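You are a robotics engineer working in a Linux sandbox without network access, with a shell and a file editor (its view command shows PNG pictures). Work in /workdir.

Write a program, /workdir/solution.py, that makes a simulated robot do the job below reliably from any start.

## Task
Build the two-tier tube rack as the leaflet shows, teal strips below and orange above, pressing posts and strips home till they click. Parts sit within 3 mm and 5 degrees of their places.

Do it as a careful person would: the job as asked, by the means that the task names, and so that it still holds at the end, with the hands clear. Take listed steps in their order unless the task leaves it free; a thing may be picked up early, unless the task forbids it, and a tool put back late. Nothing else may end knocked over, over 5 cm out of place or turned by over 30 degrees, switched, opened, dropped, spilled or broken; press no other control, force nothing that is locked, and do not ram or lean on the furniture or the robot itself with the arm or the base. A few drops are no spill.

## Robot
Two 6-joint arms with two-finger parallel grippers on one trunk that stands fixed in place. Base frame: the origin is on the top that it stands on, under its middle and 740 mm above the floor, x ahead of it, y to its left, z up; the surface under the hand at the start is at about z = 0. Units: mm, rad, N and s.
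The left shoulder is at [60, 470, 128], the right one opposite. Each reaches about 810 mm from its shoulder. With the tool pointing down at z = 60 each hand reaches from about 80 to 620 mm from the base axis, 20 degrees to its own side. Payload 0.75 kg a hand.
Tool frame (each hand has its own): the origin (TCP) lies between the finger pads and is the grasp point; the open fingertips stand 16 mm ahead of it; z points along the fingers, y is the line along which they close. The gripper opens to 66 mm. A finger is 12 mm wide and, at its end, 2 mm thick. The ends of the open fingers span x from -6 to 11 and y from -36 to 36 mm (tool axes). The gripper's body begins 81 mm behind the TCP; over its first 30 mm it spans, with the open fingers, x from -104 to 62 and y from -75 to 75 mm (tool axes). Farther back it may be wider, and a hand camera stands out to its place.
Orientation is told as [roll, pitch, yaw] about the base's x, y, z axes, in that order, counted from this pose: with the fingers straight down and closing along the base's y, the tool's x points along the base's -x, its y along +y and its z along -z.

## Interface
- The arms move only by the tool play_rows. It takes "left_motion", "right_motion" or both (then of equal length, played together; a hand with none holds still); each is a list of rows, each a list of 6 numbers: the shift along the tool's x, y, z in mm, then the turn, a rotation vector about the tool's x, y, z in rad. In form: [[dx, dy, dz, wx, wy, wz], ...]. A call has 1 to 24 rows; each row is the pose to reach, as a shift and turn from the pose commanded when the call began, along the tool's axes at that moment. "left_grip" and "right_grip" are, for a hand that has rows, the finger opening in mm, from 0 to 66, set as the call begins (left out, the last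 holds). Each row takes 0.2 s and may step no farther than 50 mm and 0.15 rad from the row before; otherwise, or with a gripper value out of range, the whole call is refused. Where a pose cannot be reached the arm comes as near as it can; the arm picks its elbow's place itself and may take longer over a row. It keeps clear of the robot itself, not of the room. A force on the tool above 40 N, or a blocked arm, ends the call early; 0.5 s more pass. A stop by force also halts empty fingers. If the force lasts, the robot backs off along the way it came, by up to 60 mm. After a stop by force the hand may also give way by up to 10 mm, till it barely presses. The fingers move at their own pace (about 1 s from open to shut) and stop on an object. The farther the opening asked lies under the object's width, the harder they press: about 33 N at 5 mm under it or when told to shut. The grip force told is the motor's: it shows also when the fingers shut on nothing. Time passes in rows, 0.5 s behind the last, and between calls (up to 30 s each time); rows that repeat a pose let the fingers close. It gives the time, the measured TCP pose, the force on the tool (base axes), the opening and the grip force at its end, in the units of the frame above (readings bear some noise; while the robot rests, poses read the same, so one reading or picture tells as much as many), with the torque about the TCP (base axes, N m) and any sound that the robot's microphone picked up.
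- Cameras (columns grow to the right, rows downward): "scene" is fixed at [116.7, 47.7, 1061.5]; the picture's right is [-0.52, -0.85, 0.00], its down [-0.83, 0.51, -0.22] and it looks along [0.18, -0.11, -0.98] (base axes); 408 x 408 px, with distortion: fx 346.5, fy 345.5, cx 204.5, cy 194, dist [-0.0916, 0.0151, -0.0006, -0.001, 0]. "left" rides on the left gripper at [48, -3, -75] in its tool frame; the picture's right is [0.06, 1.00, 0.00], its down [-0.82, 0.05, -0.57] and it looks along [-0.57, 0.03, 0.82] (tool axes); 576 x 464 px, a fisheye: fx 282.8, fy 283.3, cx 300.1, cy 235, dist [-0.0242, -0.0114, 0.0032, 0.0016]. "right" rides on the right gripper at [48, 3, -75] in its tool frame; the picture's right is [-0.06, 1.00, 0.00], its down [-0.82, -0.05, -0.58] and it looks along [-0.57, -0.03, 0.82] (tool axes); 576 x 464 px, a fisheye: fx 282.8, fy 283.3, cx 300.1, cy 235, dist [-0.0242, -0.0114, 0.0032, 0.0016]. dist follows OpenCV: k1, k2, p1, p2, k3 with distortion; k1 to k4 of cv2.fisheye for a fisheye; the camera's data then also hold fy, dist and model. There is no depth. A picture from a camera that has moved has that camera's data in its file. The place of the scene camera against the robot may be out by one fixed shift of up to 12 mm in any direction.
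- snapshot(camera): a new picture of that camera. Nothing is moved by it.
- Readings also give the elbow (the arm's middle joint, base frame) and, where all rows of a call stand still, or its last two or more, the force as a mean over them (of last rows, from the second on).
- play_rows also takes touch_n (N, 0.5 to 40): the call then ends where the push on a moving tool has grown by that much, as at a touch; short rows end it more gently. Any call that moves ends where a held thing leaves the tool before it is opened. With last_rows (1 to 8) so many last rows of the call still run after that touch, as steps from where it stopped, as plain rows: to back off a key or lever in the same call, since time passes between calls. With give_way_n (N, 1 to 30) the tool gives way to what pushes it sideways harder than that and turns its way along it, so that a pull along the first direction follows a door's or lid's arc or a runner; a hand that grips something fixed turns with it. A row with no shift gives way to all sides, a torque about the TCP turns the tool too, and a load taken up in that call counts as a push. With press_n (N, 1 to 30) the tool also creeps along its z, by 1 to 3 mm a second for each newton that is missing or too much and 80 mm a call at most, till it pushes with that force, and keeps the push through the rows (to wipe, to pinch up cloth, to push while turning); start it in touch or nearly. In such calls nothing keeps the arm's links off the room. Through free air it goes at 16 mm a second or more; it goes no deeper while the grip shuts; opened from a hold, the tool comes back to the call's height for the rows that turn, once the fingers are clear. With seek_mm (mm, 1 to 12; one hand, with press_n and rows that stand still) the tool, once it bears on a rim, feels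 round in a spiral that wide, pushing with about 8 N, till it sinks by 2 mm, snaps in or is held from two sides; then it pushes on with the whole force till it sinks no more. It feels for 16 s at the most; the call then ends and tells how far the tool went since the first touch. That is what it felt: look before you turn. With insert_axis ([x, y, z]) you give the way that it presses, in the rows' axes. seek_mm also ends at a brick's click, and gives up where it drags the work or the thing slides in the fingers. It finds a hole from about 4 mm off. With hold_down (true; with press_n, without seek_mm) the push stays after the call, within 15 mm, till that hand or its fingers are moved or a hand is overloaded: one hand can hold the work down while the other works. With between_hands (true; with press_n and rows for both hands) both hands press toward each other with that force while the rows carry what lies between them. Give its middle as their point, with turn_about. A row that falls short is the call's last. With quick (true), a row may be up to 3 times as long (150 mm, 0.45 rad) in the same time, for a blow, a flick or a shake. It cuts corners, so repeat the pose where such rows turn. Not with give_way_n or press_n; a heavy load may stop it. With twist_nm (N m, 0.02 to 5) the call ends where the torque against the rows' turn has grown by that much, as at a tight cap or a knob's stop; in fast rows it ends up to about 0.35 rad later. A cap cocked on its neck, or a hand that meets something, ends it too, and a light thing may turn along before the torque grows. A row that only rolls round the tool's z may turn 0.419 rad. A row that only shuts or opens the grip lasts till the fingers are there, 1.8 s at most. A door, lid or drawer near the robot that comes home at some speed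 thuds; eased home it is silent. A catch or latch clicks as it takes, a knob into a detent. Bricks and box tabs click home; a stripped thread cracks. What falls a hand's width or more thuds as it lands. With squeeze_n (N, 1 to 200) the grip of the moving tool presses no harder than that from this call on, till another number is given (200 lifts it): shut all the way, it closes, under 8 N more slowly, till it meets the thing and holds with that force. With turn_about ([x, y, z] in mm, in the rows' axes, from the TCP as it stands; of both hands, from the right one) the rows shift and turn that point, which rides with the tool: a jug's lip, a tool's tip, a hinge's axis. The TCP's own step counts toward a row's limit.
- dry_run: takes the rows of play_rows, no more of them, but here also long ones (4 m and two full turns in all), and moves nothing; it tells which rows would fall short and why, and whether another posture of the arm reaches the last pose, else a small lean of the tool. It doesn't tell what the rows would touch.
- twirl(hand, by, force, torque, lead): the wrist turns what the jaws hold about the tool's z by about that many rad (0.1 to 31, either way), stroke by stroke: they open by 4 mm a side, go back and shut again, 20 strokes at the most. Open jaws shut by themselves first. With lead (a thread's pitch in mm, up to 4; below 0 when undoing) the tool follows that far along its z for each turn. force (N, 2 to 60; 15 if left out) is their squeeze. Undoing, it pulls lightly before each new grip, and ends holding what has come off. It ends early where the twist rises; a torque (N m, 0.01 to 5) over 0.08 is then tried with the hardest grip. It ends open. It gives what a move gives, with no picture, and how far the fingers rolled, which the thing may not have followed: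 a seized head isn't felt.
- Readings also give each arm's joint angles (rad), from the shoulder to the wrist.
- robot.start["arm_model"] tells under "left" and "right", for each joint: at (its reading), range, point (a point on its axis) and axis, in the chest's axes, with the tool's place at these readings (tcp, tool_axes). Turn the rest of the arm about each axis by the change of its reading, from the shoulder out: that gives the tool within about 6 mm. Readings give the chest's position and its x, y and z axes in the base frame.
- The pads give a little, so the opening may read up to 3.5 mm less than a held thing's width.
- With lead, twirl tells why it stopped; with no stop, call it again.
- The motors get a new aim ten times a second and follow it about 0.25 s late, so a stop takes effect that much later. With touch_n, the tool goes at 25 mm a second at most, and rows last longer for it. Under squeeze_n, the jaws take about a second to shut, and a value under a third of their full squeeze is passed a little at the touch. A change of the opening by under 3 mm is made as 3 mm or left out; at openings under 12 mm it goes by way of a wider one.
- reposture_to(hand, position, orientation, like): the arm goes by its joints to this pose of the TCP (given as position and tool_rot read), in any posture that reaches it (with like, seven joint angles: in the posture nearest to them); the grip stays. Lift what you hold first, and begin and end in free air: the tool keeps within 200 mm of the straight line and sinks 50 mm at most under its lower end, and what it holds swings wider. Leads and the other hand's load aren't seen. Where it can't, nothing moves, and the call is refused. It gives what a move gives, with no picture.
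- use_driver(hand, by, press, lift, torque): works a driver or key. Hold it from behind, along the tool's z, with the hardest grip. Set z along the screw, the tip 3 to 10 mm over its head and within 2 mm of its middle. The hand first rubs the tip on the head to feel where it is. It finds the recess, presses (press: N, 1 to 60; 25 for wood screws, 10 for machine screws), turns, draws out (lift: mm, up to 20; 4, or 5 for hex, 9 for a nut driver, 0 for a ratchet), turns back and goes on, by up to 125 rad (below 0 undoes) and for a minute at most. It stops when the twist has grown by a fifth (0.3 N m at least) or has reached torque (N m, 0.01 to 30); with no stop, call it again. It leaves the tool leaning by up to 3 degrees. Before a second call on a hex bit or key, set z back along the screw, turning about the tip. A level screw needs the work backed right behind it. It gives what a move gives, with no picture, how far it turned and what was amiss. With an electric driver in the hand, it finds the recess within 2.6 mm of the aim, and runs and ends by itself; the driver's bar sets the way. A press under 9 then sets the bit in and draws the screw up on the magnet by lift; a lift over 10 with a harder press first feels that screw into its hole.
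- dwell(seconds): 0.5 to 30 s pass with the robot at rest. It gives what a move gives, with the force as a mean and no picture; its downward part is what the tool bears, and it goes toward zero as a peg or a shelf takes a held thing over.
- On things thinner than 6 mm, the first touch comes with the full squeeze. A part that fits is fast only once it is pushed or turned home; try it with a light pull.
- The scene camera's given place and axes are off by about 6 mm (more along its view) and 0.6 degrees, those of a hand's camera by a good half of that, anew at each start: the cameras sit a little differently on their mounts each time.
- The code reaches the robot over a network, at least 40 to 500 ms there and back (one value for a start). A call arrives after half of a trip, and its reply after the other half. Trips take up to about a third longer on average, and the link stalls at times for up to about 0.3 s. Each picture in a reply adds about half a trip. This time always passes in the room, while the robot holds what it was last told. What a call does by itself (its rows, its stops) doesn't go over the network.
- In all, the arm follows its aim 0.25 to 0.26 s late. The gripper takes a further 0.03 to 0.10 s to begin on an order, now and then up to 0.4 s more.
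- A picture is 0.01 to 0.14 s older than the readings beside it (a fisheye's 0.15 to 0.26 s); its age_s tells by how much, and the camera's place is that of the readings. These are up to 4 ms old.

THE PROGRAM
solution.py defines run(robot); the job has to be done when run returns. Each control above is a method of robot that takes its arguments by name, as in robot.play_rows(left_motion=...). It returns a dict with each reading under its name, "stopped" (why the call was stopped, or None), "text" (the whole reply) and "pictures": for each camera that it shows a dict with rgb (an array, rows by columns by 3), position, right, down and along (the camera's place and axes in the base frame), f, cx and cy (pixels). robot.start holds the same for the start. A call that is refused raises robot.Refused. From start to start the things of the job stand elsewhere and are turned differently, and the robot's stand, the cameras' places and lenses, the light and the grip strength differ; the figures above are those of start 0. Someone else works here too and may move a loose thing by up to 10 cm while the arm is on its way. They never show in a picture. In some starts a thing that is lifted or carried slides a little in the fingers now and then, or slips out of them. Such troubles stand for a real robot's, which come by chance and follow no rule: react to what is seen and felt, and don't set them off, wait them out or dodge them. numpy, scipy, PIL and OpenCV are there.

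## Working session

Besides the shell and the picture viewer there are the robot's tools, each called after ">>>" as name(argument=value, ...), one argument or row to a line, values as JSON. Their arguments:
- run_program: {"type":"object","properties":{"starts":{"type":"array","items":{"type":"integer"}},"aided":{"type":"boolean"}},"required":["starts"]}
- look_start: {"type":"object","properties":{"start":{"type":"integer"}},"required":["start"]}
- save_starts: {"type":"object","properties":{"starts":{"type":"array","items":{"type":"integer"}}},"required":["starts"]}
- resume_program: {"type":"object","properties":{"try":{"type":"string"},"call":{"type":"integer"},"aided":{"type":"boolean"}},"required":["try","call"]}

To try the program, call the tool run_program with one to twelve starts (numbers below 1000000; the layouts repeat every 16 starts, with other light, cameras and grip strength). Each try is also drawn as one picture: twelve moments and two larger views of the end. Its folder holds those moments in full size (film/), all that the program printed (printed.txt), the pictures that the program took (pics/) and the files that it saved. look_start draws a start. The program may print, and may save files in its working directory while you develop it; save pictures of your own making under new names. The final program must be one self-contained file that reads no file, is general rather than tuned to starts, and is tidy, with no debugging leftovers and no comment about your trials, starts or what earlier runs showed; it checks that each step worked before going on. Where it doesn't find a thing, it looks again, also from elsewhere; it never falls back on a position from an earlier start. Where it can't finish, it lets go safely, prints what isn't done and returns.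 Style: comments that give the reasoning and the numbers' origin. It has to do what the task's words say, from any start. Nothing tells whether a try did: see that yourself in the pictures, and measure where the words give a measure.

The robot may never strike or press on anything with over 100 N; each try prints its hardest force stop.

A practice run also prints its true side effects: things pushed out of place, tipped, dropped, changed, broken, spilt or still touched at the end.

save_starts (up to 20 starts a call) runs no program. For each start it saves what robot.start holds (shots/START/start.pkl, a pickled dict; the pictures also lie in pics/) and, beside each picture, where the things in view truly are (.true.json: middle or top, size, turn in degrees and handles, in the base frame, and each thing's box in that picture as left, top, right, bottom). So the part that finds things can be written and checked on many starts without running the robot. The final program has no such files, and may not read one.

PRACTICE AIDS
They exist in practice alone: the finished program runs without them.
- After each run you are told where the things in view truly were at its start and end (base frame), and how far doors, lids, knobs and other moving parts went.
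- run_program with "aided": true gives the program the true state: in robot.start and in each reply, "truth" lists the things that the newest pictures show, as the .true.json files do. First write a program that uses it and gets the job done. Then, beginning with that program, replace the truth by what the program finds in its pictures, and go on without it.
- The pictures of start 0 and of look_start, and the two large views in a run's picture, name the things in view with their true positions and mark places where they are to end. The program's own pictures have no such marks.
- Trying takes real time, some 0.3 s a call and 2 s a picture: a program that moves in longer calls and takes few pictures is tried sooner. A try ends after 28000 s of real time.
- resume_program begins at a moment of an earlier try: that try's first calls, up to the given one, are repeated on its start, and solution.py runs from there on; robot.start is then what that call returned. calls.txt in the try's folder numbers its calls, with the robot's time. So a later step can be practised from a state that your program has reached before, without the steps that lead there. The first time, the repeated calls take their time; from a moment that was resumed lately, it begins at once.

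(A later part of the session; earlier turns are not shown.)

View /workdir/pics/s0_scene.png

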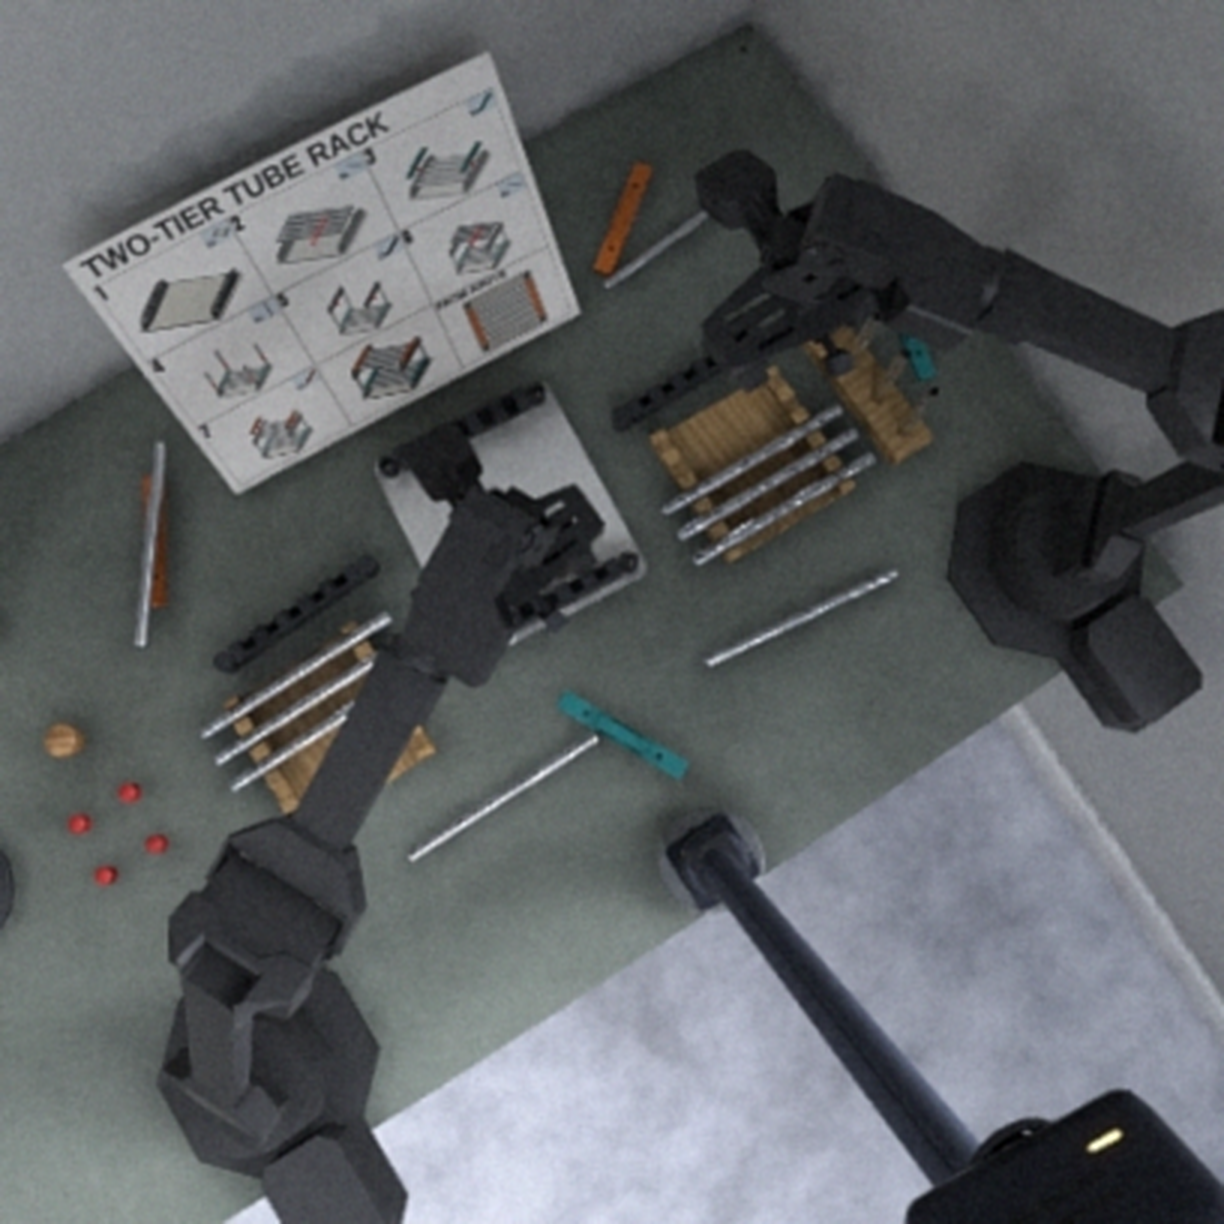

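View /workdir/pics/s0_left.png

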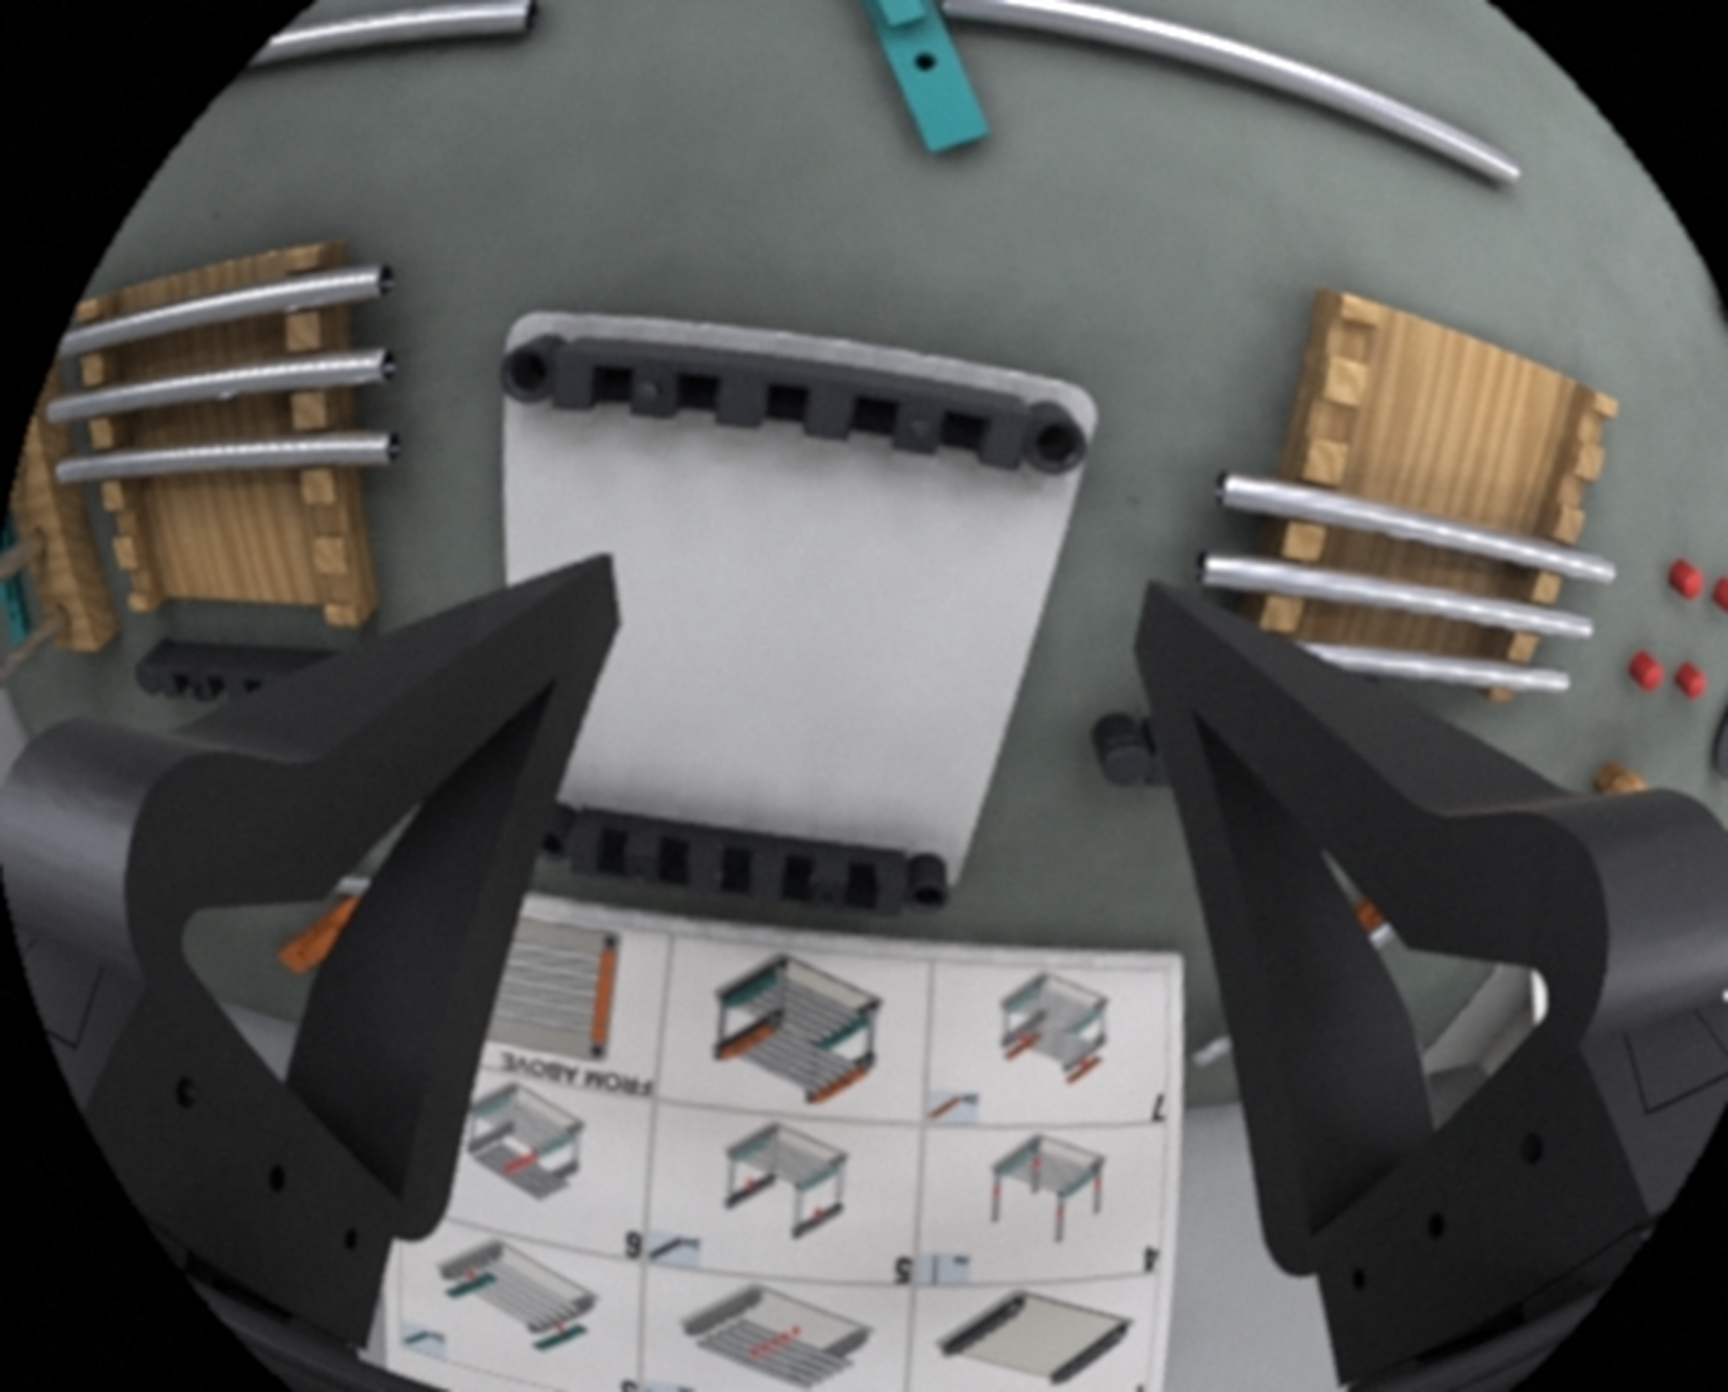

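View /workdir/pics/s0_right.png

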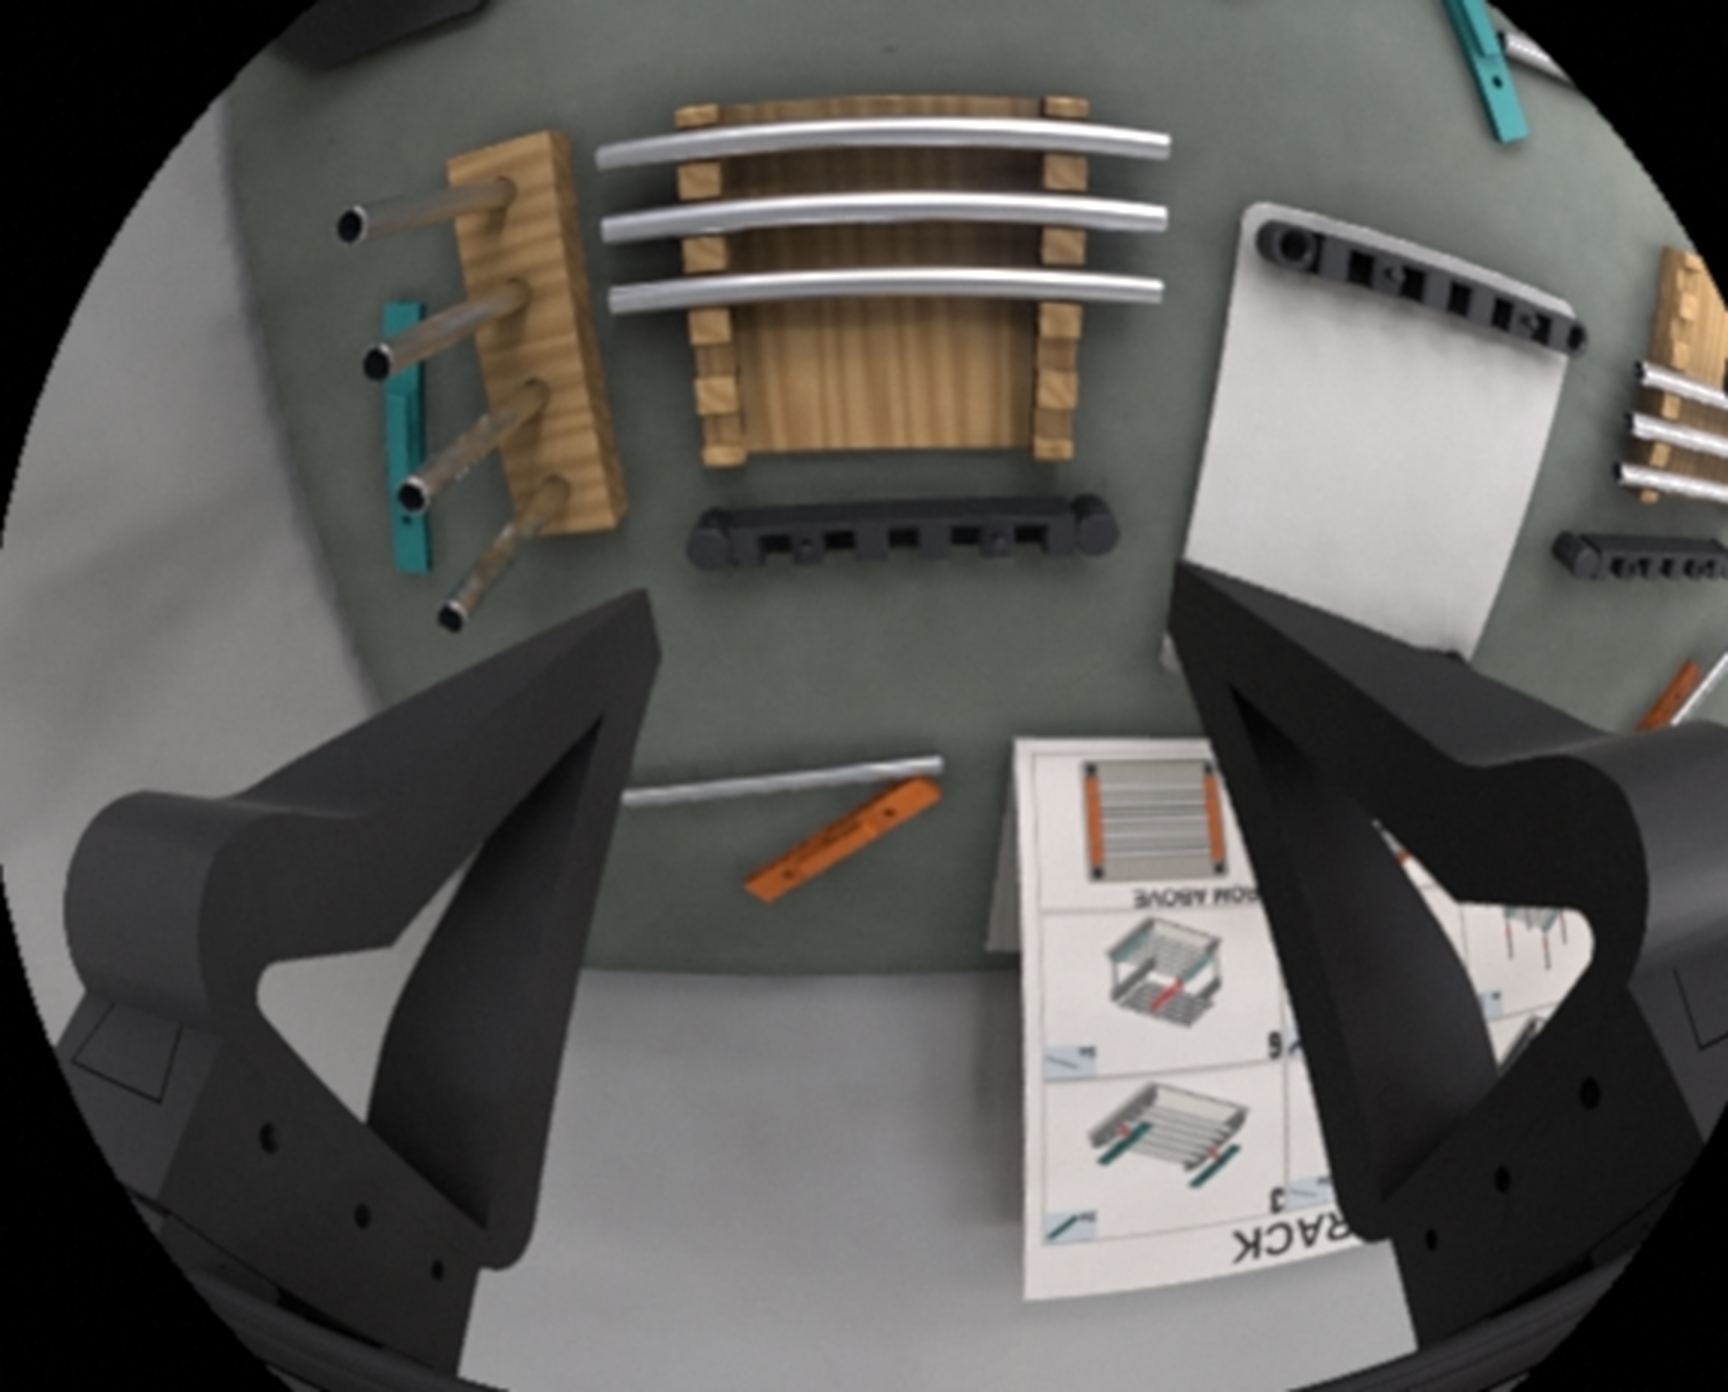

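```bash
cd /workdir; python3 -c "
from PIL import Image
for g in range(4):
    W=Image.new('RGB',(1632,1632))
    for i in range(4):
        im=Image.open(f'shots/{g*4+i}/pics/000_scene.png'); W.paste(im.resize((816,816),Image.LANCZOS),((i%2)*816,(i//2)*816))
    W.save(f'pics/scenes{g}.png')
"
python3 - <<'E'
import json
for s in range(16):
    seen={}
    for c in ['scene','left','right']:
        for t in json.load(open(f'/workdir/shots/{s}/pics/000_{c}.true.json'))['things']:
            seen[(t['name'],tuple(t['centre']))]=t
    print('start',s, len(seen))
    by={}
    for k,t in seen.items(): by.setdefault(t['name'],[]).append(t)
    for n,l in by.items():
        print('  ',n,l[0]['size'],' '.join('(%d,%d,%d|%d%s)'%(*t['centre'],t['yaw'],'' if not t['tilt'] else ' t%d'%t['tilt']) for t in l))
E
```

```text
start 0 16
   white rack base [244.0, 208.0, 40.0] (405,-16,20|175)
   long bright tube [220.0, 12.0, 12.0] (161,139,6|-90) (580,317,20|147) (313,252,22|-89) (344,252,22|-89) (375,253,22|-89) (254,-261,22|-92) (285,-262,22|-92) (316,-263,22|-92) (585,-353,6|-84) (151,-215,6|-97)
   black side rail [21.0, 195.0, 34.0] (431,222,17|3) (430,-260,17|0)
   short bright post [12.0, 12.0, 130.0] (256,-415,71|91) (302,-415,71|91) (347,-414,71|91)
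start 1 16
   white rack base [244.0, 208.0, 40.0] (401,17,20|-92)
   long bright tube [220.0, 12.0, 12.0] (247,319,22|-90) (278,319,22|-90) (149,206,6|113) (340,319,22|-90) (371,319,22|-90) (157,-16,6|-40) (185,-384,6|-84) (259,-239,6|94) (380,-278,22|-85) (411,-275,22|-85)
   black side rail [21.0, 195.0, 34.0] (430,286,17|3) (610,-269,17|-89)
   short bright post [12.0, 12.0, 130.0] (299,-493,71|115) (341,-474,71|115) (382,-454,71|115)
start 2 16
   white rack base [244.0, 208.0, 40.0] (420,5,20|-93)
   long bright tube [220.0, 12.0, 12.0] (229,233,22|-88) (166,128,6|93) (318,327,21|-85 t8) (257,306,22|92) (513,319,6|92 t135) (61,-233,10|164 t2) (193,-249,22|-85) (217,-7,6|-90) (255,-243,22|-85) (531,-268,19|-93 t7)
   black side rail [21.0, 195.0, 34.0] (421,264,17|6) (413,-251,17|10)
   short bright post [12.0, 12.0, 130.0] (327,-415,71|52) (364,-443,71|52) (400,-472,71|52)
start 3 16
   white rack base [244.0, 208.0, 40.0] (386,9,20|-87)
   long bright tube [220.0, 12.0, 12.0] (252,294,22|-85) (543,161,11|101 t2) (314,299,22|-85) (181,180,6|-77) (375,305,22|-85) (263,-244,22|-102) (293,-251,22|-102) (324,-257,22|-102) (486,-378,6|-93) (287,-499,6|169)
   black side rail [21.0, 195.0, 34.0] (444,280,17|0) (167,-238,17|-17)
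   short bright post [12.0, 12.0, 130.0] (289,-408,71|90) (335,-407,71|90) (381,-407,71|90)
start 4 16
   white rack base [244.0, 208.0, 40.0] (373,-13,20|-87)
   long bright tube [220.0, 12.0, 12.0] (126,247,6|42 t45) (256,292,22|-110) (285,281,22|-110) (315,271,22|-110) (526,343,14|67 t5) (81,-200,9|-43 t2) (166,-14,6|135) (325,-519,6|7) (262,-276,22|-103) (478,-288,14|-180)
   black side rail [21.0, 195.0, 34.0] (426,308,17|2) (550,-463,17|-146)
   short bright post [12.0, 12.0, 130.0] (307,-426,71|85) (352,-430,71|85) (398,-434,71|85)
start 5 16
   white rack base [244.0, 208.0, 40.0] (366,17,20|-89)
   long bright tube [220.0, 12.0, 12.0] (211,281,6|93) (288,276,22|-94) (319,274,22|-94) (173,287,6|-94) (523,333,18|93 t7) (491,-295,6|85) (284,-245,22|-87) (152,-101,6|-116) (220,-360,6|-94) (377,-240,22|-87)
   black side rail [21.0, 195.0, 34.0] (439,262,17|-3) (436,-264,17|-2)
   short bright post [12.0, 12.0, 130.0] (287,-414,71|79) (332,-422,71|79) (377,-431,71|79)
start 6 16
   white rack base [244.0, 208.0, 40.0] (390,-97,20|-95)
   long bright tube [220.0, 12.0, 12.0] (248,170,22|-90) (194,189,6|103) (310,170,22|-90) (341,170,22|-90) (516,258,6|92) (153,-97,6|123) (470,-566,11|-97 t2) (263,-358,22|-86) (111,-294,6|37) (519,-476,6|87)
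   black side rail [21.0, 195.0, 34.0] (428,210,17|-2) (395,-386,17|8)
   short bright post [12.0, 12.0, 130.0] (219,-540,71|91) (265,-539,71|91) (311,-538,71|91)
start 7 16
   white rack base [244.0, 208.0, 40.0] (369,-54,20|-86)
   long bright tube [220.0, 12.0, 12.0] (170,181,10|-130 t2) (279,220,22|-85) (310,222,22|-85) (341,225,22|-85) (372,227,22|-85) (200,-192,6|-77) (186,-453,6|80) (310,-320,22|-90) (588,-447,14|-52) (372,-320,22|-90)
   black side rail [21.0, 195.0, 34.0] (474,206,17|-24) (430,-310,17|0)
   short bright post [12.0, 12.0, 130.0] (255,-481,71|89) (301,-482,71|89) (347,-483,71|89)
start 8 16
   white rack base [244.0, 208.0, 40.0] (355,-60,20|-88)
   long bright tube [220.0, 12.0, 12.0] (151,-23,6|-128) (521,264,6|126) (112,175,10|-127 t2) (275,263,22|-71) (304,273,22|-71) (248,-320,22|-90) (200,-418,6|-95) (524,-337,18|78 t6) (341,-320,22|-90) (372,-320,22|-90)
   black side rail [21.0, 195.0, 34.0] (392,230,17|1) (436,-346,17|-4)
   short bright post [12.0, 12.0, 130.0] (374,-546,71|103) (418,-536,71|103) (508,-514,71|103)
start 9 16
   white rack base [244.0, 208.0, 40.0] (351,-16,20|177)
   long bright tube [220.0, 12.0, 12.0] (248,270,22|-90) (501,226,6|-88) (310,270,22|-90) (423,284,6|96) (372,270,22|-90) (161,-185,6|95) (214,-303,6|-92) (310,-270,22|-90) (574,-347,6|122 t11) (372,-270,22|-90)
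   black side rail [21.0, 195.0, 34.0] (172,262,17|-174) (434,-289,17|2)
   short bright post [12.0, 12.0, 130.0] (293,-483,71|106) (337,-471,71|106) (381,-459,71|106)
start 10 16
   white rack base [244.0, 208.0, 40.0] (277,22,20|-1)
   long bright tube [220.0, 12.0, 12.0] (206,300,22|-93) (237,299,22|-93) (268,297,22|-93) (469,249,6|87 t90) (330,294,22|-93) (293,-272,22|-100) (212,-207,6|33 t23) (354,-283,22|-100) (574,-392,12|86 t3) (474,-410,6|90)
   black side rail [21.0, 195.0, 34.0] (382,307,17|-3) (477,-3,17|153)
   short bright post [12.0, 12.0, 130.0] (197,-466,71|87) (243,-468,71|87) (289,-471,71|87)
start 11 16
   white rack base [244.0, 208.0, 40.0] (351,-10,20|-92)
   long bright tube [220.0, 12.0, 12.0] (384,269,22|-97) (293,295,22|-97) (323,291,22|-97) (354,287,22|-97) (552,156,6|-88) (259,-267,22|-92) (290,-269,22|-92) (321,-270,22|-92) (203,-305,6|-95) (534,-152,13|100 t6)
   black side rail [21.0, 195.0, 34.0] (107,206,17|158) (430,-260,17|0)
   short bright post [12.0, 12.0, 130.0] (364,-453,71|66) (406,-472,71|66) (448,-491,71|66)
start 12 16
   white rack base [244.0, 208.0, 40.0] (399,-14,20|93)
   long bright tube [220.0, 12.0, 12.0] (248,271,22|-91) (279,270,22|-91) (219,27,6|97) (181,309,6|88) (372,268,22|-91) (342,-493,6|175) (271,-273,22|-91) (302,-274,22|-91) (151,-215,6|-70) (450,-251,19|27 t4)
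   black side rail [21.0, 195.0, 34.0] (431,291,17|-8) (518,-369,17|-93)
   short bright post [12.0, 12.0, 130.0] (276,-435,71|90) (322,-435,71|90) (368,-435,71|90)
start 13 16
   white rack base [244.0, 208.0, 40.0] (410,-35,20|-179)
   long bright tube [220.0, 12.0, 12.0] (98,222,10|-29 t2) (531,344,11|-59 t3) (242,227,22|-87) (273,228,22|-87) (304,230,22|-87) (165,-300,10|-169 t2) (198,-114,6|-99) (587,-399,14|-176 t6) (348,-275,22|-89) (215,-456,6|91)
   black side rail [21.0, 195.0, 34.0] (409,220,17|-8) (430,-260,17|0)
   short bright post [12.0, 12.0, 130.0] (289,-448,71|62) (329,-470,71|62) (370,-492,71|62)
start 14 16
   white rack base [244.0, 208.0, 40.0] (396,-1,20|-87)
   long bright tube [220.0, 12.0, 12.0] (579,317,13|-143 t5) (279,270,22|-90) (161,107,6|40) (341,270,22|-90) (372,270,22|-90) (185,-179,6|-89) (270,-526,6|21) (309,-273,22|-91) (569,-327,6|6) (371,-274,22|-91)
   black side rail [21.0, 195.0, 34.0] (435,304,17|1) (429,-259,17|-2)
   short bright post [12.0, 12.0, 130.0] (271,-429,71|91) (317,-428,71|91) (363,-427,71|91)
start 15 16
   white rack base [244.0, 208.0, 40.0] (363,-91,20|-94)
   long bright tube [220.0, 12.0, 12.0] (265,191,22|-94) (296,189,22|-94) (563,90,6|94 t170) (192,126,6|-98) (389,183,22|-94) (228,-622,6|-167) (163,-221,6|-57) (336,-349,22|-104) (535,-169,6|88) (619,-482,18|-139 t7)
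   black side rail [21.0, 195.0, 34.0] (487,251,17|178) (467,-345,17|-3)
   short bright post [12.0, 12.0, 130.0] (208,-549,71|95) (254,-545,71|95) (300,-541,71|95)
```

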